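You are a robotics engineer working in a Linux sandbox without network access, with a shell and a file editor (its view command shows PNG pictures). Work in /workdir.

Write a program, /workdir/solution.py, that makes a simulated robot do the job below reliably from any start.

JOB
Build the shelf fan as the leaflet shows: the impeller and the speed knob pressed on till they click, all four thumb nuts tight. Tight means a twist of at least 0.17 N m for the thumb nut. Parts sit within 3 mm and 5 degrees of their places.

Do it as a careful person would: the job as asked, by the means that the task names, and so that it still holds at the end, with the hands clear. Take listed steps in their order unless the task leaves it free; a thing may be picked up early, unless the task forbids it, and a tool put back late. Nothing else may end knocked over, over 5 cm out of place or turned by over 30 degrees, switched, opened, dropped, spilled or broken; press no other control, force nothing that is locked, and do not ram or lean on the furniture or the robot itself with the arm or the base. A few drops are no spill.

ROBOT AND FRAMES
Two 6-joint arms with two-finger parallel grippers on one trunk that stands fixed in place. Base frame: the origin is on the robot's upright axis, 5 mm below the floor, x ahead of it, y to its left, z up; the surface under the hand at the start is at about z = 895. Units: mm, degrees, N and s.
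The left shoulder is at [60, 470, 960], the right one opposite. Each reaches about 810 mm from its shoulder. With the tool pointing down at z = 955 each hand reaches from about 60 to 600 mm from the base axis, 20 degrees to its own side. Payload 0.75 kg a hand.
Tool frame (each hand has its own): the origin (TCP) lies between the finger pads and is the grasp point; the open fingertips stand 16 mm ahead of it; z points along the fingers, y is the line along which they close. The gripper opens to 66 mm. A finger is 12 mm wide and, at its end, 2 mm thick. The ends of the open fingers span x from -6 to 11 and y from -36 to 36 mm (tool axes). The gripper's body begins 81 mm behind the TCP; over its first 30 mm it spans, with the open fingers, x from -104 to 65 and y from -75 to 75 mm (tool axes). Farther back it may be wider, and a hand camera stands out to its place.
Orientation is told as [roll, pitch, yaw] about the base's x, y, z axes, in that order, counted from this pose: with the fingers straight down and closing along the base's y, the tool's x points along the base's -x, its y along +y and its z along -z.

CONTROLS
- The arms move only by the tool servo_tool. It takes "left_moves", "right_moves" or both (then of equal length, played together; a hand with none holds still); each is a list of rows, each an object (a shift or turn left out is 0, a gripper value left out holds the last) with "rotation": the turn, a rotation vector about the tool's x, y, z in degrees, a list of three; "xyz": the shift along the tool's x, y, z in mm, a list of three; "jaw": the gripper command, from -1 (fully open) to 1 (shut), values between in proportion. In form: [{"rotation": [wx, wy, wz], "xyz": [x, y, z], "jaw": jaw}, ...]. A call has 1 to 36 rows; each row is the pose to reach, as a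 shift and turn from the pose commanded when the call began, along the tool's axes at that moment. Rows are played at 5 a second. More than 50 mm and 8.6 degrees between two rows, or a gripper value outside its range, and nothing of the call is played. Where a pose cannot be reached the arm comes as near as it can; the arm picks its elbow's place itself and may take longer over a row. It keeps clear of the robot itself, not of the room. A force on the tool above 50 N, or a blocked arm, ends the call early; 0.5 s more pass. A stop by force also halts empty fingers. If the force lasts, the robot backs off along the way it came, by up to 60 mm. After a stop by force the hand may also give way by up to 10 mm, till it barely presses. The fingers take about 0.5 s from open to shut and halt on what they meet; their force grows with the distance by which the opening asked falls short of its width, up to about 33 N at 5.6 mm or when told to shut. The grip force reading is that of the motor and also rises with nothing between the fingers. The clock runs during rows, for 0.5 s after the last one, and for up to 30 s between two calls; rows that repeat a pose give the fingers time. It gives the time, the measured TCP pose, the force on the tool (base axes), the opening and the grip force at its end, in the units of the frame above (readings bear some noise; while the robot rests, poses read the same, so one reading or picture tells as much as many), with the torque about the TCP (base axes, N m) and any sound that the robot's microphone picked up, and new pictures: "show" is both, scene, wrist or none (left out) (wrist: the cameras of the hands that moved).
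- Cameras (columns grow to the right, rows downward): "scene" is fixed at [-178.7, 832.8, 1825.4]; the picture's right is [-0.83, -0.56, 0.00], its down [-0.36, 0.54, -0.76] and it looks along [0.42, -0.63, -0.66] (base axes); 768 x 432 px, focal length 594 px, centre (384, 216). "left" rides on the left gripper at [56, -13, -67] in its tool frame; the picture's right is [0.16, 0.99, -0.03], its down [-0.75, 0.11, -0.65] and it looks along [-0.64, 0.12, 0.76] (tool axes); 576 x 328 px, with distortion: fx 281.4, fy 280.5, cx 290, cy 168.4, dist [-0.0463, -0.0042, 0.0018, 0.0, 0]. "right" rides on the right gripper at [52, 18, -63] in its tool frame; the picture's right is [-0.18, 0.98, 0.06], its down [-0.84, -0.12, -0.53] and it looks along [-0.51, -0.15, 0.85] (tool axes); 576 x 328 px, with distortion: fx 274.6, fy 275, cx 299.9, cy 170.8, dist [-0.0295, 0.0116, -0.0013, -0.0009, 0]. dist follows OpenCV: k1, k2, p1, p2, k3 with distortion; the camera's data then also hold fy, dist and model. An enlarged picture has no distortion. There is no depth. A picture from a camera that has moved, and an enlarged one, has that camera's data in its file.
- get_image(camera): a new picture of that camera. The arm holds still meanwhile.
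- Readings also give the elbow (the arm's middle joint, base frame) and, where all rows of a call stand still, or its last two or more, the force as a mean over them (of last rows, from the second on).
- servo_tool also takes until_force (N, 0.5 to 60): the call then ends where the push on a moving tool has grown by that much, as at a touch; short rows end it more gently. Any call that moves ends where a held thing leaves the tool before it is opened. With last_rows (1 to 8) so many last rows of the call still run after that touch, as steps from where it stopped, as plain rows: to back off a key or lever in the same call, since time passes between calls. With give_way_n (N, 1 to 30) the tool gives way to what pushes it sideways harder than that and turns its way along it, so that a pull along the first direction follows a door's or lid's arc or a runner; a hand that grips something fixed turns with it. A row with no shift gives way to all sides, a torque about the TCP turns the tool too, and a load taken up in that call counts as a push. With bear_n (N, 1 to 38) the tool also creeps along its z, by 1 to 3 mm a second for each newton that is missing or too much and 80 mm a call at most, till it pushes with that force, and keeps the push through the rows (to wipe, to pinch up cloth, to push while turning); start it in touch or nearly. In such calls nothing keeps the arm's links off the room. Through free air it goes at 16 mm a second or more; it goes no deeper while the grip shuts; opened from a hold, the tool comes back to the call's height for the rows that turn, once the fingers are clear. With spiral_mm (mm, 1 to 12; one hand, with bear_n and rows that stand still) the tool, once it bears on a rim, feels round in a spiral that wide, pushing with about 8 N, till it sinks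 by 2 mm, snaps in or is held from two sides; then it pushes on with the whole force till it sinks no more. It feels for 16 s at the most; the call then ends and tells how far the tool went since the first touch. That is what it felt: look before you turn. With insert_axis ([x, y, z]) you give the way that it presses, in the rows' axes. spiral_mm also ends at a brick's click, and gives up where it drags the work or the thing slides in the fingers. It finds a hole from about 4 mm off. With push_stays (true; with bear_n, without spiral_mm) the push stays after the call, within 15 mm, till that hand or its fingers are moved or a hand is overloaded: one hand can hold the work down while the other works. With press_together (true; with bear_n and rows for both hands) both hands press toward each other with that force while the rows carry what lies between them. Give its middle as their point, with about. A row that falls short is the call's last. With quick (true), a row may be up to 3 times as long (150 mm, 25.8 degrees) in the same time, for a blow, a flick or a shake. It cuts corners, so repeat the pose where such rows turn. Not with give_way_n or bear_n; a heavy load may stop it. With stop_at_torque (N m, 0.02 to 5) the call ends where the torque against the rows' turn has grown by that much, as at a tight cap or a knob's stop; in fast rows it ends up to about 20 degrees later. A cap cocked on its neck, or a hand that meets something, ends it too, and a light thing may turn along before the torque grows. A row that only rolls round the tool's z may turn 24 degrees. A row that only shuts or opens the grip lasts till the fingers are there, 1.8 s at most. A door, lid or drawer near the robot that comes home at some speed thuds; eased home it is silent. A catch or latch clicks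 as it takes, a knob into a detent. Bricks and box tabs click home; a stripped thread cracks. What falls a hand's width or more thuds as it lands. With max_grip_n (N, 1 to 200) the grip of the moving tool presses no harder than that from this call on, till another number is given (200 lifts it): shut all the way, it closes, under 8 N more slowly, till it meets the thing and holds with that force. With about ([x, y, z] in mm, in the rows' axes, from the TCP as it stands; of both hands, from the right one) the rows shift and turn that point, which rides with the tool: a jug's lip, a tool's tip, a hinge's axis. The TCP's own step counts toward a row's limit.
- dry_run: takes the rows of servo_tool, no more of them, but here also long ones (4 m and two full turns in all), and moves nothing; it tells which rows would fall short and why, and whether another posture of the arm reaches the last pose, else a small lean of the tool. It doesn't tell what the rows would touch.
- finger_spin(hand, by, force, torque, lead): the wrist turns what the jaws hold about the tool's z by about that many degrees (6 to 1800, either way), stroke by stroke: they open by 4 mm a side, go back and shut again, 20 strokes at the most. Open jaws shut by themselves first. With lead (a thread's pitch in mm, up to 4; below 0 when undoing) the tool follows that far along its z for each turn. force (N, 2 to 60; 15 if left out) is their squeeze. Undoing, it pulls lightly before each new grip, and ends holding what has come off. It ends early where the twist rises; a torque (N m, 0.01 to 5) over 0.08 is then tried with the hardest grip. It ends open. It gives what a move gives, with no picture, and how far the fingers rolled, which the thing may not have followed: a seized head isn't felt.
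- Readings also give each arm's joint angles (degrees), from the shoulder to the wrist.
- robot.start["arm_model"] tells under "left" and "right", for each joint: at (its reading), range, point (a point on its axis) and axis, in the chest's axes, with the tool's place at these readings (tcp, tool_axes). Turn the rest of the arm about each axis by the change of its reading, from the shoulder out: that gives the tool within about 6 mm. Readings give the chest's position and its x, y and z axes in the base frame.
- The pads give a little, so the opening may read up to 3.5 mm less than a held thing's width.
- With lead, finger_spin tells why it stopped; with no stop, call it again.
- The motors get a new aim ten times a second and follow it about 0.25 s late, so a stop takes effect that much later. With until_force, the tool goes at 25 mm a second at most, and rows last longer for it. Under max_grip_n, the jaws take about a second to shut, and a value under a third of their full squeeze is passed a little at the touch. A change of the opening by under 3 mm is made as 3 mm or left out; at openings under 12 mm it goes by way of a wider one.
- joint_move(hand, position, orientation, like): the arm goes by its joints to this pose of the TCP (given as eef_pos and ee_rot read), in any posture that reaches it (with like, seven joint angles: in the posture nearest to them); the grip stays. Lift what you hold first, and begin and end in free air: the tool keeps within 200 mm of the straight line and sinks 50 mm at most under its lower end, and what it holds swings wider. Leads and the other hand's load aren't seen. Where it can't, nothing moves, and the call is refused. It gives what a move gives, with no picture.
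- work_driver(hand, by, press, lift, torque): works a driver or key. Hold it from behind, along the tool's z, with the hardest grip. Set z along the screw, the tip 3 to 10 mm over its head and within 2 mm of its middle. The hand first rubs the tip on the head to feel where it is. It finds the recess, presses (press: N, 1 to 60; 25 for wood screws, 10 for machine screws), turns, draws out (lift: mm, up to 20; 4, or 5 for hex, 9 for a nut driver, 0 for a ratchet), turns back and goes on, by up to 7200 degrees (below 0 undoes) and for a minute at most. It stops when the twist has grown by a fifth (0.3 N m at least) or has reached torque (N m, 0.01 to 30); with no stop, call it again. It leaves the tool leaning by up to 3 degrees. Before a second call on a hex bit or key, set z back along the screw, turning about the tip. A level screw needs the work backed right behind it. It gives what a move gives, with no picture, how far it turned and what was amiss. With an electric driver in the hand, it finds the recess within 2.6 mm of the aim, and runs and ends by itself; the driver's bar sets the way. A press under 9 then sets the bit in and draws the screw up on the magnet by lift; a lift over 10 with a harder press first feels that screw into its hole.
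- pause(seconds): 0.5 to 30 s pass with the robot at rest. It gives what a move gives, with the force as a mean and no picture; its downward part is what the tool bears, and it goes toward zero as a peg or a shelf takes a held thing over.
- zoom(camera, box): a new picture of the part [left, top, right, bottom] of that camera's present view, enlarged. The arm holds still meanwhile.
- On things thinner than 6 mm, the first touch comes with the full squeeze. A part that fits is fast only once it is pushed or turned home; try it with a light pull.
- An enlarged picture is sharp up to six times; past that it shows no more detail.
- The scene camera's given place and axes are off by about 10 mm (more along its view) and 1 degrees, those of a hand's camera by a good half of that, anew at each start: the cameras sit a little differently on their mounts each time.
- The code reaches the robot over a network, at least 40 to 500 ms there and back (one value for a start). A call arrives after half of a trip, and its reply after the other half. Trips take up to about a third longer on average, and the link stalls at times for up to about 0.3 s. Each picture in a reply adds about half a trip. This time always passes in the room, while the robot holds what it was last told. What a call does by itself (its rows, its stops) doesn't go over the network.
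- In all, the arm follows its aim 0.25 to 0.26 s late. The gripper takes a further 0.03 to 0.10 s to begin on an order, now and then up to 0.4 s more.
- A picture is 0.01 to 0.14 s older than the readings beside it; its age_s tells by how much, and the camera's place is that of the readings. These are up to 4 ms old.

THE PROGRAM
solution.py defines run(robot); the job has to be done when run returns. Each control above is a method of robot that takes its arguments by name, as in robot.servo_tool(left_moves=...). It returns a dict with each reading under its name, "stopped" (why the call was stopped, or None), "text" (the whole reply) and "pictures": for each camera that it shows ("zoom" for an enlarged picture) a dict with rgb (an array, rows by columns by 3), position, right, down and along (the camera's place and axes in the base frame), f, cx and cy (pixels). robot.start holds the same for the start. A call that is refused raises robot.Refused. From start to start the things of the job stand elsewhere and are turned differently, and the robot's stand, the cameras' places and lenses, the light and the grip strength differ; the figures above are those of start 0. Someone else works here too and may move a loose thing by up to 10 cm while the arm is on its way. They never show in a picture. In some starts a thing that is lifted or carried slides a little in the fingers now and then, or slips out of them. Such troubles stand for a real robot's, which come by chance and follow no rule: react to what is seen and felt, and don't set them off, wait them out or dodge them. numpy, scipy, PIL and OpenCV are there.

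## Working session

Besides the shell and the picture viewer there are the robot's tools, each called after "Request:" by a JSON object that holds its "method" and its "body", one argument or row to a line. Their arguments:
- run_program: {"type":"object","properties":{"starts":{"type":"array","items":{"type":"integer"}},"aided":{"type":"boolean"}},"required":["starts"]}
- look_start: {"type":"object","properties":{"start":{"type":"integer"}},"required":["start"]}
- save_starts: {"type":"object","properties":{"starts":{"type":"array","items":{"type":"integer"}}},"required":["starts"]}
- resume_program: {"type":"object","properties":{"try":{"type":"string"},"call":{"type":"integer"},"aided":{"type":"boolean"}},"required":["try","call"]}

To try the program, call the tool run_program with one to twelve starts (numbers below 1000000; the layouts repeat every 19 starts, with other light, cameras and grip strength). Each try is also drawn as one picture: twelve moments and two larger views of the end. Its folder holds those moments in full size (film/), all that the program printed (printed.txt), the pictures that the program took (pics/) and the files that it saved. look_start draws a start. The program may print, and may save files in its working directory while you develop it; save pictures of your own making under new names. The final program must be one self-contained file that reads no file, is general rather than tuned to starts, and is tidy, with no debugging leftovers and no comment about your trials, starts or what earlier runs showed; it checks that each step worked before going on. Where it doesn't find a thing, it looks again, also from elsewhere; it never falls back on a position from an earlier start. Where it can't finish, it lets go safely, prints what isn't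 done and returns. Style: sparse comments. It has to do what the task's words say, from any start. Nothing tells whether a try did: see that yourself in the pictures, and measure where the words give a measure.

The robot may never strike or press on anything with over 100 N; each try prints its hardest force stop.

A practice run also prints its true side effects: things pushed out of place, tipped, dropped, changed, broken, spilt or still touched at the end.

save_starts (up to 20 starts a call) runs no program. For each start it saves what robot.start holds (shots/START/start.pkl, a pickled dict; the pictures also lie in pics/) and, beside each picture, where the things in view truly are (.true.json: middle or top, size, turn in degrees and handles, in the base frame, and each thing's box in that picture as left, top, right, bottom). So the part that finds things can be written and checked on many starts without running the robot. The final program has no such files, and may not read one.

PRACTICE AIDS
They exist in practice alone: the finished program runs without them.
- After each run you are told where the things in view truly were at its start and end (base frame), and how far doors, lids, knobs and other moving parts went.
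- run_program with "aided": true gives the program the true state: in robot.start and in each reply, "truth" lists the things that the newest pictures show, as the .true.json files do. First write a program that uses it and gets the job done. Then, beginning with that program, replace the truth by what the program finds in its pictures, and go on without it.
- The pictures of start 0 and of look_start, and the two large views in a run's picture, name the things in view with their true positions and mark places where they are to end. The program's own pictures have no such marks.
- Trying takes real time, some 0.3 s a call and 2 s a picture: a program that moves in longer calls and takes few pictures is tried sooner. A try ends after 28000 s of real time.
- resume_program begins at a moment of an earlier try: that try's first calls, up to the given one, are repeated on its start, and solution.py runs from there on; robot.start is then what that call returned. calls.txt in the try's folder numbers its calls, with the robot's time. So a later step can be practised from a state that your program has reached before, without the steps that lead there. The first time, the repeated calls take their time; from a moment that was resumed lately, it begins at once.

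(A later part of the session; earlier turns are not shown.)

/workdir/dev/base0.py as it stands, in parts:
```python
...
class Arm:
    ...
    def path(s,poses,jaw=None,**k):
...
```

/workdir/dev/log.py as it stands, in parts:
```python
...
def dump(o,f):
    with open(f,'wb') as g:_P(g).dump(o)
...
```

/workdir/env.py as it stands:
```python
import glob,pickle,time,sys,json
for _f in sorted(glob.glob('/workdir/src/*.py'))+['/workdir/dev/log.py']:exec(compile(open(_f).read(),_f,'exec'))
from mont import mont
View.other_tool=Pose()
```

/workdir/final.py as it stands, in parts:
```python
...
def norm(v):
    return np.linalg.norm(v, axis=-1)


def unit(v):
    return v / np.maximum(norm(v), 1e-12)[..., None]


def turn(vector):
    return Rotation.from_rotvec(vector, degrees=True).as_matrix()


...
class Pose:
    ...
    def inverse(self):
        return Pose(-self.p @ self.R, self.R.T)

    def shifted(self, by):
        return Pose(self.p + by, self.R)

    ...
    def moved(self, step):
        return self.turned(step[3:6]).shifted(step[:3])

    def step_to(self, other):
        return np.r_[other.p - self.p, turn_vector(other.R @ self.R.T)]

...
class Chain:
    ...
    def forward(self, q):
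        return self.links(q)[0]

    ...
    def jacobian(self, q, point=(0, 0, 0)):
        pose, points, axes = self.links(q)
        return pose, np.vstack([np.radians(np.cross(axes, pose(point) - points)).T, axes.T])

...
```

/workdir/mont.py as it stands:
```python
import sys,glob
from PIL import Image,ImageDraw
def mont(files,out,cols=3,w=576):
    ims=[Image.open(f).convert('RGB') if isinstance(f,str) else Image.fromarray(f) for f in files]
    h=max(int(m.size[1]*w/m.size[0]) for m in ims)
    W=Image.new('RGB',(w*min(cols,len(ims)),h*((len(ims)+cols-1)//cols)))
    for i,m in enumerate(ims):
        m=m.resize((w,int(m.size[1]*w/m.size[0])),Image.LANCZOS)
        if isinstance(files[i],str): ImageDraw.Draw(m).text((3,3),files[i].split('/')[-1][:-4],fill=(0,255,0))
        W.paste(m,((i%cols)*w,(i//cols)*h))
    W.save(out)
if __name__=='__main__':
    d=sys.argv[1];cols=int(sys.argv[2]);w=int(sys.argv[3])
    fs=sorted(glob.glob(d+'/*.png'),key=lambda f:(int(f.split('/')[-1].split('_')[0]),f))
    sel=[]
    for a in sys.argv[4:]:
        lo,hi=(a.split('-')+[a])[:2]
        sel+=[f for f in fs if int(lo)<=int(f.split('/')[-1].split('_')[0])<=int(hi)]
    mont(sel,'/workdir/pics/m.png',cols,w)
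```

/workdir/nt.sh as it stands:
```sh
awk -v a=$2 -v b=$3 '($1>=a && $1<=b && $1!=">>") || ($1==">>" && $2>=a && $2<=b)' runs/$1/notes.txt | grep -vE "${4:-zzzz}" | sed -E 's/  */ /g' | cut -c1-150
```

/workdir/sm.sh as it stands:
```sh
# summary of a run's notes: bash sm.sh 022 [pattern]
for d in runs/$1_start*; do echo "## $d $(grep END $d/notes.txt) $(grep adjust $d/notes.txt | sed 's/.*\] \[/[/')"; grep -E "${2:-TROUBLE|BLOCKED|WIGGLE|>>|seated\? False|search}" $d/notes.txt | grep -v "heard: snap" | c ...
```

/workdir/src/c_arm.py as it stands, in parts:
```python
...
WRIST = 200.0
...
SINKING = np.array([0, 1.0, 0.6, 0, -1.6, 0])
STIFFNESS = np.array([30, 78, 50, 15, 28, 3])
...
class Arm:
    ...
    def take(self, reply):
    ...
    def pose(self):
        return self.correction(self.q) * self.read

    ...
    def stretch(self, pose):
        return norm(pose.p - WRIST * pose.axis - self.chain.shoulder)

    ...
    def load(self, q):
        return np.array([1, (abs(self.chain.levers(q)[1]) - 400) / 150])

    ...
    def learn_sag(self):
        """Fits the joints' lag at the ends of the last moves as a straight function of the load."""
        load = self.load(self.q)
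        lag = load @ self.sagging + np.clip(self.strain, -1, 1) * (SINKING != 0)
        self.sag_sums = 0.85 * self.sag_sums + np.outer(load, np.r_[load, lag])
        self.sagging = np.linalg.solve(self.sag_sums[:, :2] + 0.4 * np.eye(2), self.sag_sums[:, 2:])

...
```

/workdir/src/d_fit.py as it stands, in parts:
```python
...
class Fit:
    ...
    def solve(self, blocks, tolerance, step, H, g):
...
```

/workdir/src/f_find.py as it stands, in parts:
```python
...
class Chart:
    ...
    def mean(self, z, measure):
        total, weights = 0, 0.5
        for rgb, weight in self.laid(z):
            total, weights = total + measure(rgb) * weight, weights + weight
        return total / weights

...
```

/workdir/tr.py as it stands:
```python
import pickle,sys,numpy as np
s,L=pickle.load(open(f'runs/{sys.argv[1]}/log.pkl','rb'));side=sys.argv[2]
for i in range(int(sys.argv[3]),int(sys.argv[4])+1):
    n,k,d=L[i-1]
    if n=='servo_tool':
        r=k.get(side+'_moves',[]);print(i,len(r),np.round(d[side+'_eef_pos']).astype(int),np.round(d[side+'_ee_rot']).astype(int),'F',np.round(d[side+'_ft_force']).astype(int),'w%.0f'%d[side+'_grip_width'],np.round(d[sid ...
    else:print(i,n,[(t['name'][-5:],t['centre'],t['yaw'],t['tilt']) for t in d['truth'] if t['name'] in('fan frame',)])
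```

```bash
cd /workdir && bash sm.sh 031 "TROUBLE|BLOCKED|>>|seated\? False|search" 125 12; python sc.py 031 | cut -c1-60 | awk '/^##/{printf "\n%s: ",$2;next}{printf "%s%s/%s %s; ",$2,$3,$4,$5}'
```

```text
## runs/031_start127  478   969 END []
 270 552 TROUBLE the frame is not where it was
 280 585 search [557.67 54.58 907.56] [array([543.78, 92.29, 907.87])]
 478 969 TROUBLE the right arm can't reach [ 590. -134. 991.]
 478 969 TROUBLE the right arm can't reach [ 594. -130. 991.]
 478 969 TROUBLE the right arm can't reach [ 594. -130. 991.]
 478 969 TROUBLE the right arm can't reach [ 594. -130. 991.]
 478 969 TROUBLE the right arm can't reach [ 594. -130. 991.]
 478 969 TROUBLE the right arm can't reach [ 594. -130. 991.]
 478 969 TROUBLE the right arm can't reach [ 594. -130. 991.]
 478 969 TROUBLE the right arm can't reach [ 594. -130. 991.]
 478 969 TROUBLE the right arm can't reach [ 594. -130. 991.]
 478 969 TROUBLE the right arm can't reach [ 594. -130. 991.]
## runs/031_start128 2115  3271 END []
 >> 2049 heard: thud
 >> 2049 stopped in row 6 (right hand): the held thing left the tool; the commanded pose is now the measured one
2049 3148 TROUBLE the right arm was stopped on its way
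2060 3170 search [ 637.58 -253.63 900.56] [array([ 624.13, -295.52, 901.57])]
## runs/031_start129 1678  2767 END []
 >> 1406 right hand out of reach, approached as far as the arm can: row 1 (row 1: the arm is stretched; short by 5.0 mm and
## runs/031_start130 1754  3153 END []
1139 1999 TROUBLE the thumb nut is not where it was
1158 2037 TROUBLE the thumb nut is not where it was
1182 2082 TROUBLE the thumb nut is not where it was
1203 2125 TROUBLE the thumb nut is not where it was
1227 2172 TROUBLE the thumb nut is not where it was
1380 2437 TROUBLE the thumb nut is not where it was
1390 2462 search [ 387.53 -360.08 897.3 ] [array([ 356.36, -346.57, 897.19])]
1609 2842 TROUBLE the speed knob is not where it was
1619 2866 search [ 405.41 -470.99 897.24] [array([ 342.33, -451.57, 910.9 ])]
1696 3047 BLOCKED 10.72
1710 3074 BLOCKED 10.98
1727 3104 BLOCKED 11.04
## runs/031_start131 1978  3572 END []
 212 449 BLOCKED 44.4
 792 1474 TROUBLE the thumb nut is not where it was
1061 1946 TROUBLE the thumb nut is not where it was
1273 2329 BLOCKED 2.37
1294 2368 BLOCKED 2.93
1310 2398 BLOCKED 2.09
 >> 1930 stopped in row 5 (right hand): the held thing left the tool; the commanded pose is now the measured one
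1930 3482 TROUBLE the right arm was stopped on its way
## runs/031_start132 1795  3159 END ['spacer']
 117 250 TROUBLE the spacer is not where it was
 130 277 search [407.83 -3.9 903.05] [array([401.84, -88.59, 903.51])]
 211 442 search [595.03 152.7 903.85] []
 217 467 search [640.9 197.42 903.99] [array([663.84, 189.11, 901.09])]
 258 557 search [593.93 153.26 903.84] [array([668.01, 183.07, 896.37])]
 >> 719 stopped in row 6 (left hand): the held thing left the tool; the commanded pose is now the measured one
## runs/031_start137 1306  2533 END []
## runs/031_start138 1838  2873 END []
 >> 1726 stopped in row 7 (right hand): the held thing left the tool; the commanded pose is now the measured one
## runs/031_start139 1727  3359 END []
 305 652 BLOCKED 17.05
 307 654 TROUBLE the guard sits badly in the fingers
 >> 652 stopped in row 9 (left hand): the held thing left the tool; the commanded pose is now the measured one
 656 1306 TROUBLE the thumb nut is not where it was
 >> 696 stopped in row 7 (left hand): the held thing left the tool; the commanded pose is now the measured one
 >> 1056 heard: thud
 >> 1056 stopped in row 13 (right hand): the held thing left the tool; the commanded pose is now the measured one
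1056 2055 TROUBLE the right arm was stopped on its way
1067 2081 search [ 375.4 -128.2 901.21] [array([ 329.82, -132.7 , 899.92])]
 >> 1213 left hand out of reach, approached as far as the arm can: row 1 (row 1: the arm is stretched; short by 5.0 mm and 
## runs/031_start140 1339  2291 END []
 104 221 BLOCKED 43.26
## runs/031_start141 1680  3004 END []
 >> 88 stopped in row 23 (right hand): the held thing left the tool; the commanded pose is now the measured one
 88 205 TROUBLE the right arm was stopped on its way
 >> 1574 stopped in row 11 (left hand): the held thing left the tool; the commanded pose is now the measured one
1578 2830 TROUBLE the thumb nut is not where it was
## runs/031_start145 1418  2310 END []
 >> 975 left hand out of reach, approached as far as the arm can: row 1 (row 1: the arm is stretched; short by 5.0 mm and 1

runs/031_start127: r37/110 f*1; 
runs/031_start128: l49/40 f*50FSSS; l43/100 f*20FSSS; l40/100 f*1FssssfffffffffffffffffFSSS; l12/140 f*14FSSS; 
runs/031_start129: l49/70 f*26FSSS; r43/100 f*2FssssffffffffffffffFSSS; l34/120 f*15FSSS; r17/150 f*3FssssffffffffFSSS; 
runs/031_start130: r46/100 f*25FsSSssSSS; r22/140 f*18FSSS; r12/140 f*1; r6/150 f*1; r0/220 f*1; r0/220 f*1; r0/220 f*1; r0/220 f*7FSSS; r0/220 f*11FSSS; 
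runs/031_start131: l49/100 f*23FssssF; l43/100 f*0FSSS; r43/100 f*14; r40/100 f*11FSSS; l17/130 f*19FSSS; r17/130 f*20FSSS; 
runs/031_start132: l49/80 f*22FSSsSsssSSS; r43/80 f*23FSSS; l30/120 f*15FSSS; r30/120 f*15FSSS; 
runs/031_start137: l6/160 f*12FSSS; l37/110 f*18FSSS; l0/220 f*8FSSS; l6/140 f*14FSSS; 
runs/031_start138: l49/70 f*27FsSSS; r49/80 f*23FsSSS; l37/130 f*14FssSsSSS; r34/120 f*15FssssFssSSS; 
runs/031_start139: l34/110 f*23F; l37/110 f*0FSSS; l12/140 f*18FSSS; l12/160 f*6FssssffffffffFSSS; l0/220 f*11FSSS; 
runs/031_start140: r40/110 f*16FSsSSS; r0/220 f*8FSSS; r0/220 f*8FSSS; r0/220 f*8FSSS; 
runs/031_start141: r34/110 f*21FSSS; l43/90 f*25FssSSssssFSSS; r0/220 f*10FSSS; l22/120 f*20F; l26/120 f*0FSSS; 
runs/031_start145: l34/110 f*18FSSsSS; l0/220 f*9FSSS; l6/150 f*4FssssfffffffffFSSS; l0/220 f*9FSSS; 
```

```bash
cd /workdir; ls -l --time-style=full-iso solution.py runs/031_start*/film.png runs/031_start127/calls.txt runs/030_start100/film.png src_030/h_job.py src_026/h_job.py | awk '{print $6,substr($7,1,8),$9}'; ls runs/031_start127 | grep -v "^d0" | tr '\n' ' '; bash nt.sh 031_start127 446 478 | head -34
```

```text
1970-01-01 00:00:00 runs/030_start100/film.png
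1970-01-01 00:00:00 runs/031_start127/calls.txt
1970-01-01 00:00:00 runs/031_start127/film.png
1970-01-01 00:00:00 runs/031_start128/film.png
1970-01-01 00:00:00 runs/031_start129/film.png
1970-01-01 00:00:00 runs/031_start130/film.png
1970-01-01 00:00:00 runs/031_start131/film.png
1970-01-01 00:00:00 runs/031_start132/film.png
1970-01-01 00:00:00 runs/031_start137/film.png
1970-01-01 00:00:00 runs/031_start138/film.png
1970-01-01 00:00:00 runs/031_start139/film.png
1970-01-01 00:00:00 runs/031_start140/film.png
1970-01-01 00:00:00 runs/031_start141/film.png
1970-01-01 00:00:00 runs/031_start145/film.png
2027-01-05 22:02:33 solution.py
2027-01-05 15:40:09 src_026/h_job.py
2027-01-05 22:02:25 src_030/h_job.py
calls.txt film film.png job_114.pkl job_178.pkl job_232.pkl job_266.pkl job_335.pkl job_388.pkl job_418.pkl job_55.pkl log.pkl notes.txt pics printed.txt search_280.pkl solution.py  446 917 arrive right [ 2.43 -0.19 -3.05] 1.21 [ 0.03 -1.5 2.44 0.38 -1.21 -0.84]
 447 917 refit thumb nut q 0.64 ev 13.95 [ 589.87 -130.88 965.48] tilt 0.35 wob 0.06
 447 917 by [ 0.52 -0.1 0.04 -0.01 0. 0. ]
 447 917 settle [-7.44 -3.99 -0.15] [ 0.47 -0.41 0.1 ]
 448 919 settle [-1.62 -1.48 3.71] [-0.19 -0.06 0.08]
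 450 923 settle [-1.55 -1.2 -0.53] [ 0.68 -1.39 -1.34]
 451 924 settle [ 3.46 0.99 -3.49] [ 0.11 -1.22 0.07]
 452 926 settle [-0.46 -0.09 -5.87] [ 0.59 -2.11 -0.58]
 453 927 settle [ 0.88 1.14 -4.41] [ 0.2 -1.84 -0.64]
 454 929 settle [-0.48 0.51 2.14] [ 0.2 -1.31 -1.23]
 455 930 settle [2.83 1.27 3.88] [-0.08 -0.61 -0.38]
 456 931 settle [ 0.7 -0.01 -2.53] [ 0.51 -1.6 -0.57]
 457 933 at [2.07 0.41 0. ] rise 4.65 creep 0.39 [ 0.52 -0.1 0.04] 21.0
 460 939 stroke 0 True turned 109.65 [-8. -6.2 2. ] [0.09 0. 0.06] 22.1
 462 941 spring [ 0.17 -3.03 -0.95] [1.2 1.25 0.79]
 463 945 arrive right [ 5.12 -2.19 -4.05] 1.28 [ 0.32 -2.9 4.99 0.23 -2.02 -1.9 ]
 464 945 refit thumb nut q 0.62 ev 13.81 [ 591.04 -130.49 965.63] tilt 0.34 wob 0.12
 464 945 by [ 1.17 0.39 0.15 -0.03 -0. 0. ]
 464 945 settle [ 5.74 -1.91 -4.24] [ 0.3 -0.64 0.8 ]
 465 946 settle [ 0.7 -1.69 -14.37] [ 0.52 -1.92 -0.57]
 466 948 settle [ 1.04 0.51 12.4 ] [-0.86 0.32 -1.25]
 467 950 settle [3.77 2.22 3.73] [-1.19 -0.41 -0.17]
 468 952 settle [-1.8 -0.8 4.28] [-0.18 -1.53 -0.77]
 470 956 settle [ 4.84 1.66 -6.32] [-0.57 -1.75 -0.16]
 471 958 settle [1.94 0.33 8.43] [-0.63 -0.6 -1.45]
 472 960 settle [5.47 1.71 8.57] [-0.98 -0.21 -0.72]
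 473 961 settle [5.75 2.9 1.29] [-1.07 -1.12 -0.47]
 474 963 settle [3.57 3.07 1.15] [-1.08 -1.59 -0.84]
 475 964 settle [ 6.65 3.36 -5.22] [-0.97 -1.29 -0.39]
 476 966 settle [ 6.31 2.2 -3.11] [-0.67 -1.02 -0.83]
 477 968 at [7.13 3.47 3.87] rise 4.8 creep 1.59 [1.69 0.29 0.18] -91.0
 478 969 TROUBLE the right arm can't reach [ 590. -134. 991.]
 478 969 TROUBLE the right arm can't reach [ 594. -130. 991.]
 478 969 TROUBLE the right arm can't reach [ 594. -130. 991.]
```

```bash
cd /workdir; cat > t_str.py <<'E'
exec(open('env.py').read())
import re
num=lambda s:[float(x) for x in re.findall(r'-?\d+\.?\d*',s)]
R=[]
for d in sorted(glob.glob('runs/03[01]_*')):
    s,L=pickle.load(open(d+'/log.pkl','rb'));job=load(sorted(glob.glob(d+'/job_*.pkl'))[0]);n=0
    for l in open(d+'/notes.txt'):
        w=l.split()
        if len(w)<4 or w[0]=='>>':continue
        if w[2]=='screw':arm=[a for a in job.rig.arms if a.side==w[3]][0]
        if w[2]=='refit':n=int(w[0])
        if w[2]=='at' and 'rise' in l:
            arm.take(L[int(w[0])-1][2]);e=num(l.split('at')[1])[:3]
            R.append([arm.stretch(arm.pose.shifted(-np.array(e))),arm.q[2],int(w[0])-n,np.hypot(*e[:2]),abs(e[2])])
R=np.array(R)
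for a,b in ((0,540),(540,570),(570,580),(580,586),(586,590),(590,593),(593,596),(596,599),(599,620)):
    r=R[(R[:,0]>=a)&(R[:,0]<b)]
    if len(r):print(a,b,len(r),'elbow %.0f calls %.1f xy90 %.1f xy>3: %.1f%% z90 %.1f'%(r[:,1].mean(),r[:,2].mean(),np.percentile(r[:,3],90),100*(r[:,3]>3).mean(),np.percentile(r[:,4],90)))
q=arm.q.copy()
for e in (0,5,10,15,20,25,30,35,40):q[2]=e;print(e,round(arm.stretch(arm.chain.forward(q)),1),end='; ')
print(arm.chain.low,arm.chain.high)
E
python t_str.py; grep adjust runs/031_*/notes.txt | sed -E 's/  */ /g; s/array//g; s/runs.031_start//; s/.notes.txt: 55//' | cut -c1-130; bash nt.sh 031_start130 1095 1235 "settle|  by|arrive|seated|plate by" | cut -c1-120
```

```text
0 540 79 elbow 70 calls 3.4 xy90 1.2 xy>3: 0.0% z90 1.8
540 570 29 elbow 58 calls 3.5 xy90 1.3 xy>3: 0.0% z90 1.9
570 580 38 elbow 46 calls 3.3 xy90 1.3 xy>3: 0.0% z90 1.8
580 586 42 elbow 42 calls 4.3 xy90 1.4 xy>3: 0.0% z90 1.9
586 590 161 elbow 38 calls 3.9 xy90 1.3 xy>3: 0.0% z90 1.9
590 593 415 elbow 36 calls 4.2 xy90 1.3 xy>3: 0.0% z90 1.8
593 596 374 elbow 33 calls 4.4 xy90 1.5 xy>3: 0.8% z90 1.9
596 599 498 elbow 29 calls 5.0 xy90 2.0 xy>3: 3.8% z90 1.9
599 620 273 elbow 25 calls 6.3 xy90 2.2 xy>3: 5.9% z90 2.6
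0 602.9; 5 605.0; 10 605.8; 15 605.5; 20 604.1; 25 601.5; 30 597.8; 35 592.9; 40 586.9; [-175. -104.    2. -175. -105. -175.] [175.  70. 178. 175. 126. 175.]
127 116 adjust 0 0.94 [([0.34, 0.64, 0.64, 0.22, 0.16, 0.17]), ([0.33, 0.66, 0.68, 0.13, 0.4 , 0.12])] []
128 108 adjust 0 0.94 [([0.1 , 0.59, 0.49, 0.23, 0.19, 0.1 ]), ([0.34, 0.65, 0.72, 0.11, 0.16, 0.18])] []
129 110 adjust 0 0.97 [([0.32, 0.55, 0.59, 0.18, 0.2 , 0.1 ]), ([0.32, 0.63, 0.54, 0.16, 0.13, 0.16])] []
130 114 adjust 0 0.98 [([0.15, 0.53, 0.43, 0.27, 0.14, 0.21]), ([0.23, 0.69, 0.56, 0.26, 0.28, 0.11])] []
131 120 adjust 0 0.94 [([0.41, 0.7 , 0.78, 0.1 , 0.37, 0.31]), ([0.36, 0.49, 0.51, 0.28, 0.22, 0.1 ])] []
132 117 adjust 0 0.93 [([0.29, 0.61, 0.64, 0.14, 0.27, 0.37]), ([0.26, 0.6 , 0.64, 0.29, 0.28, 0.11])] ['spacer']
137 121 adjust 0 0.94 [([0.29, 0.54, 0.39, 0.1 , 0.1 , 0.23]), ([0.25, 0.54, 0.57, 0.39, 0.2 , 0.1 ])] []
138/notes.txt: 97 151 adjust 0 0.96 [([0.28, 0.38, 0.24, 0.2 , 0.1 , 0.16]), ([0.15, 0.48, 0.19, 0.33, 0.1 , 0.14])] []
139 125 adjust 0 0.98 [([0.2 , 0.68, 0.56, 0.26, 0.21, 0.1 ]), ([0.24, 0.67, 0.67, 0.23, 0.23, 0.17])] []
140 110 adjust 0 1.0 [([0.25, 0.52, 0.45, 0.17, 0.13, 0.14]), ([0.2 , 0.53, 0.44, 0.38, 0.27, 0.11])] []
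141 117 adjust 0 0.93 [([0.21, 0.6 , 0.47, 0.36, 0.11, 0.1 ]), ([0.27, 0.56, 0.38, 0.24, 0.1 , 0.17])] []
145 101 adjust 0 0.93 [([0.32, 0.59, 0.62, 0.16, 0.19, 0.14]), ([0.39, 0.56, 0.53, 0.1 , 0.2 , 0.23])] []
1097 1922 group wall plate q 0.58 ev 146.74 [ 499.89 -142.83 897.29] tilt 0.53 wob 0.93
1098 1922 refit thumb nut q 0.68 ev 14.17 [ 549.71 -161.35 954.07] tilt 0.25 wob 0.08
1098 1922 === seat 9 call 1098
1102 1933 inspect thumb nut q 0.61 ev 25.12 [ 344.81 -261.97 896.96] tilt 0.47 wob 0.31
1102 1933 PLAN thumb nut right lean 17.0 cost 10.78 Seat [451.06 -55.55 952.02] 4.69
1104 1937 refit thumb nut q 0.6 ev 12.28 [ 345.06 -261.8 897.27] tilt 0.48 wob 0.53
1108 1944 at pick [0.28 0.23 0.65 1.11 0.24 0.08] [-0.5 0.2 1.8]
1112 1953 hold thumb nut q 0.59 ev 6.59 [446.16 -60.29 976.57] tilt 1.26 wob 0.07
1112 1953 moved in hand [ 0.23 -0.2 0.46 -0.95 0.31 -0. ] 23.1 0.59 0.57
1115 1958 lower 8.82 [-0.38 0.26 12.9 ] [0.2 0.4 1.5] 0.0
1116 1960 lower 5.21 [ 0.41 -0.26 6.99] [-1.9 -2. -0.6] 0.0
1117 1961 lower 0.0 [ 0.4 -0.16 6.69] [ 0.2 -0.4 -0.6] 2.0
1118 1962 lower 0.0 [0.41 0.27 5.98] [ 0.9 -0.2 1.6] 5.0
1119 1963 lower 0.0 [0.31 0.26 5.88] [-0.1 -0.4 3.5] 8.0
1120 1965 lower 0.0 [-0.49 1.26 5.61] [ 0.4 -1.3 9.5] 11.0
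1125 1971 group wall plate q 0.53 ev 135.27 [ 500.06 -142.88 897.65] tilt 0.53 wob 0.5
1126 1971 refit thumb nut q 0.63 ev 12.95 [450.44 -55.88 958.4 ] tilt 0.7 wob 0.12
1126 1971 screw right 12 140.0
1128 1978 refit thumb nut q 0.68 ev 13.17 [450.3 -55.97 958.55] tilt 0.72 wob 0.07
1132 1986 at [ 0.07 0.28 -0.67] rise 6.16 creep -0.16 [-0.14 -0.09 0.15] -104.0
1135 1993 stroke 0 True turned 138.66 [-1.6 -2. 4.8] [-0.02 0.05 0.07] 22.8
1137 1995 spring [-1.89 -1.83 -0.56] [-3.48 -4.36 -0.65]
1139 1999 refit thumb nut q 0.08 ev 1.51 [451.69 -57.98 958.34] tilt 0.72 wob 0.21
1139 1999 TROUBLE the thumb nut is not where it was
1144 2007 group wall plate q 0.53 ev 134.26 [ 495.23 -142.25 900.05] tilt 1.1 wob 0.05
1145 2007 refit thumb nut q 0.65 ev 9.67 [443.31 -58.1 962.3 ] tilt 0.68 wob 0.04
1145 2007 screw right 6 150.0
1147 2016 refit thumb nut q 0.69 ev 12.01 [442.71 -58.43 962.78] tilt 0.68 wob 0.11
1151 2023 at [0.84 0.55 1.2 ] rise 5.79 creep -0.65 [-0.6 -0.33 0.48] 122.0
1154 2031 stroke 0 True turned 148.75 [-4.3 -2.9 7.1] [ 0.37 -0.05 0.09] 23.1
1156 2033 spring [-4.57 -0.51 -0.36] [-3.2 -2.67 -6.45]
1158 2037 refit thumb nut q 0.06 ev 1.14 [443.38 -57.59 963.04] tilt 0.67 wob 0.09
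1158 2037 TROUBLE the thumb nut is not where it was
1163 2045 group wall plate q 0.57 ev 148.46 [ 488.15 -136.99 899.91] tilt 1.1 wob 0.77
1164 2045 refit thumb nut q 0.64 ev 9.29 [429.12 -57.48 962.26] tilt 0.45 wob 0.05
1164 2045 screw right 0 220.0
1166 2054 refit thumb nut q 0.63 ev 12.0 [429.09 -57.79 962.73] tilt 0.46 wob 0.11
1173 2065 at [-0.66 -1.28 -0.95] rise 5.87 creep -0.25 [-0.03 -0.3 0.46] -24.0
1177 2074 stroke 0 True turned -140.94 [-0.7 0.4 10.8] [ 0.25 -0.09 0.08] 23.1
1179 2076 spring [ 0.15 -0.71 -0.56] [-2.89 -3.09 -2.28]
1182 2082 refit thumb nut q 0.12 ev 2.53 [427.63 -59.67 962.17] tilt 0.46 wob 0.2
1182 2082 TROUBLE the thumb nut is not where it was
1187 2091 group wall plate q 0.56 ev 145.24 [ 484.99 -135.48 899.9 ] tilt 1.1 wob 0.63
1188 2091 refit thumb nut q 0.63 ev 12.84 [422.8 -58.11 962.09] tilt 0.48 wob 0.08
1188 2091 screw right 0 220.0
1190 2101 refit thumb nut q 0.62 ev 11.91 [422.69 -58.29 961.93] tilt 0.47 wob 0.1
1194 2108 at [-0.05 0.46 -0.88] rise 5.07 creep -0.21 [-0.11 -0.18 -0.16] 107.0
1198 2117 stroke 0 True turned -141.23 [1.4 4.2 5.3] [0.1 0.11 0.07] 23.0
1200 2119 spring [-4.33 -0.38 -0.54] [-2.77 -3.89 -4.71]
1203 2125 refit thumb nut q 0.12 ev 2.47 [423.6 -59.93 960.78] tilt 0.47 wob 0.27
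1203 2125 TROUBLE the thumb nut is not where it was
1208 2134 group wall plate q 0.57 ev 149.38 [ 480.77 -133.17 899.65] tilt 1.1 wob 0.58
1209 2134 refit thumb nut q 0.61 ev 10.55 [415.23 -58.61 960.97] tilt 0.47 wob 0.04
1209 2134 screw right 0 220.0
1211 2144 refit thumb nut q 0.6 ev 12.16 [414.96 -58.96 961.55] tilt 0.47 wob 0.13
1218 2156 at [-0.17 -0.73 0.74] rise 4.93 creep -0.43 [-0.27 -0.34 0.58] -110.0
1222 2165 stroke 0 True turned -141.23 [1.4 4.2 4.5] [0.14 0.14 0.05] 23.3
1224 2167 spring [-4.34 -0.97 -0.73] [-0.82 -3.44 -4.11]
1227 2172 refit thumb nut q 0.15 ev 2.97 [415.48 -62.24 960.7 ] tilt 0.48 wob 0.34
1227 2172 TROUBLE the thumb nut is not where it was
1232 2182 group wall plate q 0.56 ev 147.88 [ 477.42 -131.5 899.8 ] tilt 1.1 wob 1.02
1233 2182 refit thumb nut q 0.6 ev 12.36 [409.65 -59.36 960.74] tilt 0.49 wob 0.05
1233 2182 screw right 0 220.0
1235 2191 refit thumb nut q 0.64 ev 12.94 [409.53 -59.78 961.08] tilt 0.5 wob 0.08
```

```bash
cd /workdir && bash nt.sh 031_start130 1040 1300 "settle|  by|seated|plate by|refit|group|lower|TROUBLE|hold|moved|at |stroke|last|inspect|PLAN" | cut -c1-110 | head -64; python tr.py 031_start130 right 1132 1139 | cut -c1-140;  python tr.py 031_start130 right 1194 1203 | cut -c1-140
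```

```text
1040 1838 arrive right [ 1.2 -0.24 -1.02] 1.11 [ 0.31 -0.81 1.18 -0.76 -0.61 -0.05]
1048 1849 spring [ 0.61 -1.08 -0.49] [ 0.31 0.83 -0.17]
1049 1854 arrive right [ 0.91 -1.04 -0.33] 1.1 [ 0.33 -0.55 0.85 -0.65 -0.56 0.1 ]
1057 1864 spring [-0.04 -0.68 -0.23] [ 0.15 0. -0.24]
1058 1867 arrive right [0.24 1.04 3.64] 1.09 [ 0.06 0.16 0.28 -0.44 0.06 -0.16]
1068 1881 spring [ 0.32 0.58 -0.27] [-0.35 -0.23 -0.17]
1069 1883 arrive right [-1.57 -0.36 1.65] 1.07 [-0.01 1.75 -3.04 0. 1.8 0.31]
1079 1896 spring [-0.26 0.17 -0.29] [-0.41 -0.33 -0.14]
1080 1898 arrive right [-2.33 -0.32 2.19] 1.07 [ 0.01 2.04 -3.53 -0.18 1.98 0.67]
1094 1916 spring [-0.41 -0.42 -0.63] [-0.44 -0.33 -0.04]
1096 1922 arrive right [-3.73 -4.21 -1.48] 0.65 [-0.06 2.05 -3.77 0.44 2.06 0.71]
1099 1928 arrive right [ 1.06 -2.78 -1.93] -0.96 [ 1.26 -0.31 -0.19 -1.04 -0.27 2.68]
1101 1933 arrive right [-0.08 -4.85 -0.65] -0.39 [ 0.24 0.99 -1.28 0.65 0.98 1.02]
1103 1937 arrive right [ 1.84 -2.66 -1.45] -0.56 [ 0.5 0.01 -0.37 0.08 0.6 1.07]
1111 1953 arrive right [-5.1 -4.76 -2.2 ] 0.84 [-0.05 2. -3.88 0.02 2.17 0.52]
1124 1971 arrive right [-1.62 -4.27 -1.76] 0.63 [-0.09 1.58 -2.99 0.78 1.75 0.52]
1126 1971 screw right 12 140.0
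1127 1978 arrive right [-3.33 -1.76 -1.55] 0.97 [-0.19 1.81 -3.61 0.3 1.91 0.78]
1137 1995 spring [-1.89 -1.83 -0.56] [-3.48 -4.36 -0.65]
1138 1999 arrive right [-4.35 -2.69 -5.99] 1.04 [-0.16 2.18 -5.26 0.25 2.28 0.7 ]
1143 2007 arrive right [ 0.04 -8.01 -3.24] 0.63 [ 0.42 1.52 -3.14 0.59 1.43 0.85]
1145 2007 screw right 6 150.0
1146 2016 arrive right [-0.55 -6.16 -4.15] 0.94 [ 0.31 2.15 -4.73 0.34 2.43 0.62]
1156 2033 spring [-4.57 -0.51 -0.36] [-3.2 -2.67 -6.45]
1157 2037 arrive right [-3.84 -1.8 -6.2 ] 1.02 [-0.24 1.85 -4.69 0.33 2.14 0.45]
1162 2045 arrive right [-3.25 -3.83 -7.42] 0.74 [-0.21 1.24 -3.7 0.68 1.26 0.78]
1164 2045 screw right 0 220.0
1165 2054 arrive right [ 0.06 -6.16 -6.16] 0.93 [ 0.27 1.43 -3.81 0.48 1.74 0.56]
1179 2076 spring [ 0.15 -0.71 -0.56] [-2.89 -3.09 -2.28]
1181 2082 arrive right [-3.34 -3. -8.21] 0.99 [-0.25 1.07 -3.6 0.55 1.3 0.33]
1186 2091 arrive right [-4.66 -1.22 -6.29] 0.71 [-0.51 1.21 -3.37 0.59 1.44 0.87]
1188 2091 screw right 0 220.0
1189 2101 arrive right [-1.3 -5.85 -7.82] 0.95 [-0.02 0.92 -3.21 0.91 0.97 0.34]
1200 2119 spring [-4.33 -0.38 -0.54] [-2.77 -3.89 -4.71]
1202 2125 arrive right [ -4.61 -3.09 -13.16] 0.97 [-0.39 0.2 -2.93 0.66 0.62 0.61]
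1207 2134 arrive right [-3.85 -1.65 -6.41] 0.7 [-0.45 0.59 -2.31 0.67 0.61 0.55]
1209 2134 screw right 0 220.0
1210 2144 arrive right [-2.42 -4.88 -9.91] 0.93 [-0. 0.56 -2.93 0.4 0.79 0.48]
1224 2167 spring [-4.34 -0.97 -0.73] [-0.82 -3.44 -4.11]
1226 2172 arrive right [ -4.42 -4.27 -12.32] 0.93 [-0.31 -0.12 -2.18 0.69 -0.09 0.47]
1231 2182 arrive right [-4.88 -0.35 -5.57] 0.67 [-0.51 0.49 -1.94 0.34 0.45 0.66]
1233 2182 screw right 0 220.0
1234 2191 arrive right [-2.35 -3.92 -9.51] 0.9 [-0.23 0.23 -2.25 0.84 0.51 0.46]
1248 2214 spring [-4.34 -1.11 -1.04] [-0.7 -2.48 -2.88]
1250 2220 arrive right [-3.81 -2.06 -8.94] 0.9 [-0.4 -0.08 -1.57 0.64 0.09 0.45]
1260 2236 spring [-0.94 0.23 -0.8 ] [ 0.15 -2.01 0.12]
1262 2242 arrive right [-0.27 -3.83 -5.62] 0.88 [-0.01 0.05 -1.17 0.69 0.08 0.41]
1274 2262 spring [ 1.67 -1.41 -0.84] [-0.12 -1.69 -0.48]
1276 2267 arrive right [ 0.21 -3.63 -5.3 ] 0.88 [ 0.04 0.07 -1.13 0.61 0.19 0.47]
1287 2286 spring [ 1.46 -1.07 -0.54] [ 0.03 -1.79 -0.08]
1289 2292 arrive right [ 0.18 -2.85 -4.54] 0.88 [ 0. -0.09 -0.7 0.57 -0.02 0.52]
1132 5 [446 -52 974] [  2 -10 114] F [1 0 2] w37 [50 27]
1133 1 [446 -53 974] [  2 -10 114] F [-5 -5  0] w23 [50 27]
1134 1 [445 -53 974] [  1 -10 115] F [ 9 11  5] w23 [48 31]
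1135 17 [443 -54 974] [  1 -13 -24] F [-2 -2  5] w23 [44 38]
1136 1 [442 -55 974] [  2 -14 -23] F [11 13  4] w23 [42 42]
1137 1 [439 -59 974] [  0 -13 -23] F [-3 -4 -2] w37 [42 42]
1138 17 [440 -57 984] [  2 -10 115] F [-5 -4 -1] w37 [47 32]
1139 zoom [('frame', [490.0, -105.0, 931.0], 0.0, 2)]
1194 7 [416 -55 976] [  1   0 156] F [0 1 0] w37 [45 36]
1195 1 [416 -55 976] [  1   0 156] F [-3 -4  1] w23 [45 36]
1196 1 [416 -55 976] [  1   0 157] F [ 4  6 11] w23 [44 38]
1197 19 [416 -57 976] [  1  -1 -16] F [6 9 6] w23 [41 44]
1198 6 [415 -59 976] [  2  -1 -62] F [1 4 5] w23 [40 45]
1199 1 [413 -59 976] [  2  -1 -62] F [6 8 6] w23 [40 46]
1200 1 [412 -63 971] [  1  -1 -62] F [3 3 1] w37 [40 47]
1201 13 [ 408  -64 1000] [  0   2 106] F [-4 -7 -2] w37 [42 37]
1202 8 [411 -58 979] [  2   0 157] F [-3 -2  0] w37 [44 38]
1203 zoom [('frame', [470.0, -96.0, 931.0], 10.0, 2)]
```

```bash
cd /workdir && cat > t_clip.py <<'E'
exec(open('env.py').read())
import re
OUT={}
for d in sorted(glob.glob('runs/031_*')):
    s,L=pickle.load(open(d+'/log.pkl','rb'));job=load(sorted(glob.glob(d+'/job_*.pkl'),key=lambda f:int(re.findall(r'\d+',f)[-1]))[0]);n0=min(int(re.findall(r'\d+',f)[-1]) for f in glob.glob(d+'/job_*.pkl'))
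    for i in range(n0,len(L)):
        n,k,r=L[i]
        if n!='servo_tool':continue
        for arm in job.rig.arms:
            rows=k.get(arm.side+'_moves')
            if not rows:
                if r['stopped']:arm.take(r);arm.aim=arm.read
                continue
            arm.take(r);P=[arm.aim*Pose(x.get('xyz',(0,0,0)),turn(x.get('rotation',(0,0,0)))) for x in rows]
            short='out of reach' in r['text']
            if short:print(d[-3:],i+1,'stretch',np.round([arm.stretch(p) for p in P[:3]],1),'read %.1f'%arm.stretch(arm.read),[l for l in r['text'].split('\n') if 'out of reach' in l][0][55:])
            arm.aim=arm.read if r['stopped'] or short else P[-1]
            qa=arm.chain.solve(arm.aim,arm.q);J=arm.chain.jacobian(arm.q)[1]
            tau=J[:3].T@arm.force+J[3:].T@arm.torque*17.45
            out=unit(arm.read.p-WRIST*arm.read.axis-arm.chain.shoulder)
            OUT.setdefault((d[-3:],arm.side),[]).append(np.r_[i+1,bool(r['stopped']),short,arm.stretch(arm.aim),max(map(arm.stretch,P)),arm.stretch(arm.read),arm.force@out,r[arm.side+'_joint angles'][3],(qa-arm.q) if qa is not None else [np.nan]*6,tau])
pickle.dump(OUT,open('/tmp/clip.pkl','wb'))
for k,a in OUT.items():
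    a=np.array(a);a=a[(a[:,0]<330)&np.isfinite(a[:,8])&(a[:,5]<585)]
    if len(a)>25:print(k,len(a),'K',np.array([-1/np.polyfit(a[:,14+j],a[:,8+j],1)[0] for j in range(6)]).round(0),'res',np.array([np.std(a[:,8+j]-np.polyval(np.polyfit(a[:,14+j],a[:,8+j],1),a[:,14+j])) for j in range(6)]))
a=np.array(OUT['130','right'])
for r in a[(a[:,0]>=1046)&(a[:,0]<=1083)]:print(r[:8].round(1),r[9:11].round(1),(-r[14:]/STIFFNESS)[1:3].round(1))
E
python t_clip.py 2>&1 | sed -E 's/  */ /g' | cut -c1-220
```

```text
129 1406 stretch [605.4] read 605.2 an: row 1 (row 1: the arm is stretched; short by 5.0 mm and 1.0 degrees)
139 1213 stretch [605.2] read 606.0 n: row 1 (row 1: the arm is stretched; short by 5.0 mm and 0.0 degrees)
145 975 stretch [605.8] read 605.8 n: row 1 (row 1: the arm is stretched; short by 5.0 mm and 1.0 degrees)
('127', 'left') 102 K [ 115. 51. 50. 92. -162. 4.] res [0.21 0.52 0.52 0.39 0.42 0.35]
('127', 'right') 110 K [122. 53. 107. 37. 112. 11.] res [0.17 0.45 0.56 0.35 0.47 0.3 ]
('128', 'left') 184 K [185. 80. 63. -64. 334. 5.] res [0.13 0.66 0.61 0.46 0.61 0.32]
('128', 'right') 26 K [ 89. 244. 84. 23. 181. 11.] res [0.19 0.52 0.47 0.34 0.4 0.28]
('129', 'left') 116 K [ 87. 66. 48. 22. -81. 6.] res [0.21 0.47 0.45 0.43 0.4 0.3 ]
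('129', 'right') 88 K [682. 84. 91. 35. 134. 14.] res [0.12 0.42 0.42 0.34 0.35 0.26]
('130', 'left') 85 K [126. 75. 164. 110. 39. 7.] res [0.14 0.53 0.48 0.39 0.41 0.27]
('130', 'right') 141 K [168. 73. 73. 257. 298. 5.] res [0.13 0.41 0.37 0.34 0.33 0.23]
('131', 'left') 175 K [ 78. 94. 69. 21. 233. 6.] res [0.2 0.55 0.43 0.37 0.4 0.28]
('131', 'right') 47 K [122. 79. 52. 40. 79. 5.] res [0.15 0.35 0.42 0.43 0.34 0.31]
('132', 'left') 168 K [324. 67. 103. -91. 95. 5.] res [0.12 0.53 0.54 0.47 0.47 0.33]
('132', 'right') 33 K [ 405. 42. 149. -615. 163. 4.] res [0.2 0.47 0.54 0.37 0.45 0.36]
('137', 'left') 166 K [ 99. 96. 96. 34. 200. 13.] res [0.19 0.47 0.48 0.42 0.45 0.29]
('137', 'right') 49 K [124. 84. 89. 15. 212. 20.] res [0.14 0.65 0.51 0.37 0.41 0.24]
('138', 'left') 161 K [119. 86. 72. 15. 453. 11.] res [0.16 0.46 0.55 0.43 0.43 0.31]
('139', 'left') 193 K [102. 106. 72. 20. 237. 13.] res [0.16 0.46 0.42 0.46 0.42 0.28]
('140', 'left') 87 K [ 187. 60. 77. 35. -340. 4.] res [0.18 0.49 0.4 0.38 0.34 0.32]
('140', 'right') 138 K [ 76. 77. 68. 1173. -1324. -791.] res [0.16 0.64 0.47 0.41 0.35 0.34]
('141', 'left') 121 K [ 32. 45. 64. 38. -135. 6.] res [0.27 0.72 0.4 0.31 0.41 0.33]
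('141', 'right') 95 K [69. 71. 71. 49. 42. 4.] res [0.22 0.41 0.37 0.45 0.38 0.32]
('145', 'left') 185 K [121. 122. 54. 50. 695. 11.] res [0.16 0.54 0.47 0.35 0.51 0.24]
('145', 'right') 29 K [ 173. 237. 48. -22. -127. 14.] res [0.18 0.48 0.41 0.27 0.45 0.23]
[1046. 0. 0. 584.8 584.8 585.3 -6. 41.1] [0.6 0.4] [ 0.2 -0.2]
[1047. 0. 0. 581.9 581.9 583.6 7.9 42.4] [-1.4 1.2] [0.2 0.6]
[1048. 0. 0. 581.9 581.9 583.4 8.9 42.6] [-1.3 1. ] [0.1 0.6]
[1049. 0. 0. 595.2 596.9 598.5 -7.9 28.9] [-1.7 3.9] [-0.1 -0.4]
[1051. 0. 0. 593.1 594.6 596. 1.8 31.8] [-1.7 3. ] [0.2 0.2]
[1052. 0. 0. 592.9 593.1 595.4 7. 32.3] [-1.6 2.6] [0.2 0.5]
[1053. 0. 0. 592.9 592.9 596.4 -5.1 31.4] [-2.1 3.6] [ 0. -0.2]
[1054. 0. 0. 592.8 592.8 595.4 11.2 32.4] [-2.1 2.7] [0.3 0.8]
[1055. 1. 0. 546. 583.7 546. -2.5 62.6] [-0. 0.] [ 0. -0.2]
[1056. 0. 0. 540.6 540.6 543.8 12.2 63.5] [-1.6 1.4] [0. 1.]
[1057. 0. 0. 540.6 540.6 543.8 -0.3 63.6] [-1.5 1.3] [-0. -0.]
[1058. 0. 0. 594.7 596.4 598.1 0.7 29.9] [-1.1 3.4] [0.2 0.1]
[1060. 0. 0. 592. 593.9 594.8 3.7 33.3] [-1.1 2.5] [0.1 0.3]
[1061. 0. 0. 592. 592. 594.5 -2.2 33.4] [-1.1 2.4] [-0. -0.1]
[1062. 0. 0. 592. 592. 595.2 0.5 32.7] [-1.5 3.1] [-0.1 -0. ]
[1063. 0. 0. 591.3 591.3 594.8 11.9 33.1] [-2.3 3.3] [0.3 0.8]
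[1064. 1. 0. 583.3 588.6 583.3 -7.7 42.4] [-0.1 0.1] [-0.3 -0.6]
[1065. 0. 0. 577.9 577.9 578.6 17.6 45.6] [-0.8 0.6] [0.1 1.2]
[1066. 0. 0. 567.3 575.9 569.3 15.9 51.3] [-1. 1.1] [0.1 1.2]
[1067. 0. 0. 564.6 564.6 566.6 13.4 52.7] [-1.4 1.1] [0. 0.9]
[1068. 0. 0. 564.6 564.6 566.7 -2.7 52.7] [-1.4 1.1] [-0.1 -0.3]
[1069. 0. 0. 594.3 596. 594.5 -2.1 33.6] [0.5 0.1] [ 0.1 -0.1]
[1071. 0. 0. 594.2 594.3 595. 2. 33.1] [0.3 0.7] [0.1 0.2]
[1072. 0. 0. 593.2 593.9 594.1 3.2 33.9] [0. 0.9] [0.2 0.3]
[1073. 0. 0. 593.2 593.2 594.8 -8. 33.2] [-0.4 1.6] [ 0.1 -0.3]
[1074. 0. 0. 590.9 590.9 592.8 12.4 35.3] [-1.3 1.5] [0.3 0.9]
[1075. 1. 0. 590.1 588.3 590.1 -7.7 37.3] [-0. 0.1] [-0.3 -0.6]
[1076. 0. 0. 585.7 585.7 586.2 15.4 40.6] [-0.6 0.3] [0.2 1. ]
[1077. 0. 0. 574.7 583.7 575.6 17.6 47.6] [-0.7 0.5] [0.2 1.3]
[1078. 0. 0. 571.5 571.5 573. 14.1 49.2] [-1.2 0.8] [0.1 0.9]
[1079. 0. 0. 571.5 571.5 572.1 -3.9 49.6] [-0.9 0.3] [-0.2 -0.4]
[1080. 0. 0. 594.6 596.3 594. -0.2 33.9] [ 1. -0.5] [-0. -0.]
[1082. 0. 0. 594.6 594.6 594.6 -8.5 33.3] [0.3 0.1] [-0.2 -0.6]
[1083. 0. 0. 594.3 594.5 594.4 4.2 33.6] [0. 0.1] [0.2 0.3]
```

```bash
cd /workdir && cat > t_est.py <<'E'
exec(open('env.py').read())
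import re,os
num=lambda s:[float(x) for x in re.findall(r'-?\d+\.?\d*',s)]
if not os.path.exists('/tmp/est.pkl'):
  D=[]
  for d in sorted(glob.glob('runs/03[01]_*')):
    s,L=pickle.load(open(d+'/log.pkl','rb'));n0=min(int(re.findall(r'\d+',f)[-1]) for f in glob.glob(d+'/job_*.pkl'));job=load(f'{d}/job_{n0}.pkl')
    A={};sc=False
    for l in open(d+'/notes.txt'):
        w=l.split()
        if len(w)>3 and w[2]=='screw':sc=True
        if len(w)>3 and w[2]=='group':sc=False
        if len(w)>3 and w[2]=='arrive':A[int(w[0]),w[3]]=(np.array(num(l.split('[')[-1])),sc)
    E={a:[] for a in job.rig.arms};S0={a:a.sag_sums.copy() for a in job.rig.arms};rs={a:False for a in job.rig.arms}
    for i in range(n0,len(L)):
        n,k,r=L[i]
        if n!='servo_tool':continue
        for arm in job.rig.arms:
            rows=k.get(arm.side+'_moves')
            if r['stopped'] or rows and 'out of reach' in r['text']:arm.take(r);arm.aim=arm.read;rs[arm]=True
            elif rows:arm.aim=arm.aim*Pose(rows[-1].get('xyz',(0,0,0)),turn(rows[-1].get('rotation',(0,0,0))))
            if (i+1,arm.side) in A:
                arm.take(r);st,sc=A[i+1,arm.side];arm.lead=arm.offset=np.zeros(6);arm.lead=arm.strain-st
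                E[arm].append((i+1,arm.aim,arm.q,arm.lead,rs[arm],sc));rs[arm]=False;arm.learn_sag()
    for a in E:a.wide=None;a.rig=None;D.append((d[-3:],a,S0[a],E[a]))
  dump(D,'/tmp/est.pkl')
D=load('/tmp/est.pkl')
print('lead check',np.percentile([np.abs(e[3]).max() for _,_,_,E in D for e in E],[50,99,100]))
def ev(share,after,clip,weigh,decay=0.0):
    R=[]
    for name,arm,S,E in D:
        S=S.copy();sag=np.linalg.solve(S[:,:2]+.4*np.eye(2),S[:,2:]);W=Pose();since=99;g=share
        for n,aim,q,lead,reset,sc in E:
            since+=1;g=max(share,g*decay)
            if reset:W=Pose();since=0;g=after
            ld=arm.load(q);exp=arm.chain.forward(q+lead+ld@sag);now=W*aim;e=now.step_to(exp)
            R.append((since,sc,norm(e[:2]),abs(e[2])))
            now=now.moved(g*e);W=now*aim.inverse();qa=arm.chain.solve(now,q)
            st=np.zeros(6) if qa is None else (qa-q-lead-ld@sag)*(SINKING!=0)
            st=np.clip(st,-1,1) if clip=='each' else st/max(1,np.abs(st).max()/clip)
            if weigh:st=st*np.clip((q[2]-11)/weigh,0,1)
            S=.85*S+np.outer(ld,np.r_[ld,ld@sag+st]);sag=np.linalg.solve(S[:,:2]+.4*np.eye(2),S[:,2:])
    R=np.array(R);out=''
    for t,m in (('before stops',R[:,0]>=99),('1st',R[:,0]==0),('2-6',(R[:,0]>0)&(R[:,0]<6)),('later screw',(R[:,0]>=6)&(R[:,0]<99)&(R[:,1]>0)),('later free',(R[:,0]>=6)&(R[:,0]<99)&(R[:,1]==0))):
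        out+=' | %s %.1f/%.1f z %.1f/%.1f'%(t,*np.percentile(R[m,2],[50,97]),*np.percentile(R[m,3],[50,97]))
    print(share,after,clip,weigh,decay,out,flush=True)
for a in ((0,0,'each',0),(0,0,1,0),(0,1,1,0),(0,.7,1,0,.55),(.15,.7,1,0,.55),(.15,.7,1,60,.55),(.3,.7,1,60,.55),(.3,.9,1,60,.5),(.5,.9,1,60,.5)):ev(*a)
E
time python t_est.py
```

```text
lead check [0.76 1.14 1.21]
0 0 each 0 0.0  | before stops 1.6/5.1 z 1.0/4.5 | 1st 2.2/5.1 z 2.0/9.0 | 2-6 2.1/6.0 z 1.8/7.4 | later screw 2.5/6.3 z 1.8/7.0 | later free 1.6/4.6 z 0.8/3.6
0 0 1 0 0.0  | before stops 1.6/5.0 z 1.0/4.7 | 1st 2.2/5.1 z 2.0/8.6 | 2-6 2.1/6.0 z 1.8/7.5 | later screw 2.4/6.2 z 1.6/5.8 | later free 1.6/4.5 z 0.8/3.6
0 1 1 0 0.0  | before stops 1.6/5.0 z 1.0/4.7 | 1st 3.4/6.7 z 2.4/8.0 | 2-6 2.3/6.6 z 1.3/5.6 | later screw 2.8/7.5 z 1.6/6.3 | later free 1.9/5.5 z 0.9/4.2
0 0.7 1 0 0.55  | before stops 1.6/5.0 z 1.0/4.7 | 1st 2.4/5.4 z 2.2/6.8 | 2-6 1.6/4.2 z 1.1/4.9 | later screw 1.9/5.7 z 1.5/5.8 | later free 1.4/3.8 z 0.7/3.3
0.15 0.7 1 0 0.55  | before stops 1.4/4.2 z 1.0/4.8 | 1st 2.1/5.0 z 1.9/6.3 | 2-6 1.5/4.0 z 1.1/4.8 | later screw 1.2/3.5 z 1.4/5.2 | later free 1.3/3.8 z 0.6/3.2
0.15 0.7 1 60 0.55  | before stops 1.4/4.2 z 1.0/4.9 | 1st 1.9/4.7 z 1.6/5.8 | 2-6 1.5/4.0 z 1.1/5.1 | later screw 1.1/3.5 z 1.5/5.2 | later free 1.3/3.8 z 0.6/3.7
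0.3 0.7 1 60 0.55  | before stops 1.4/4.3 z 1.0/4.9 | 1st 1.8/4.7 z 1.7/5.8 | 2-6 1.5/3.9 z 1.1/5.2 | later screw 1.1/3.0 z 1.4/4.9 | later free 1.3/3.9 z 0.6/4.0
0.3 0.9 1 60 0.5  | before stops 1.4/4.3 z 1.0/4.9 | 1st 1.8/4.7 z 1.7/5.8 | 2-6 1.5/4.2 z 1.2/5.2 | later screw 1.1/3.0 z 1.4/5.0 | later free 1.3/3.9 z 0.6/4.0
0.5 0.9 1 60 0.5  | before stops 1.5/4.7 z 1.1/5.2 | 1st 1.8/4.7 z 1.7/6.1 | 2-6 1.5/4.2 z 1.1/5.5 | later screw 1.1/3.0 z 1.5/5.2 | later free 1.4/4.0 z 0.7/4.1
real	0m37.984s
user	0m37.538s
sys	0m0.247s
```

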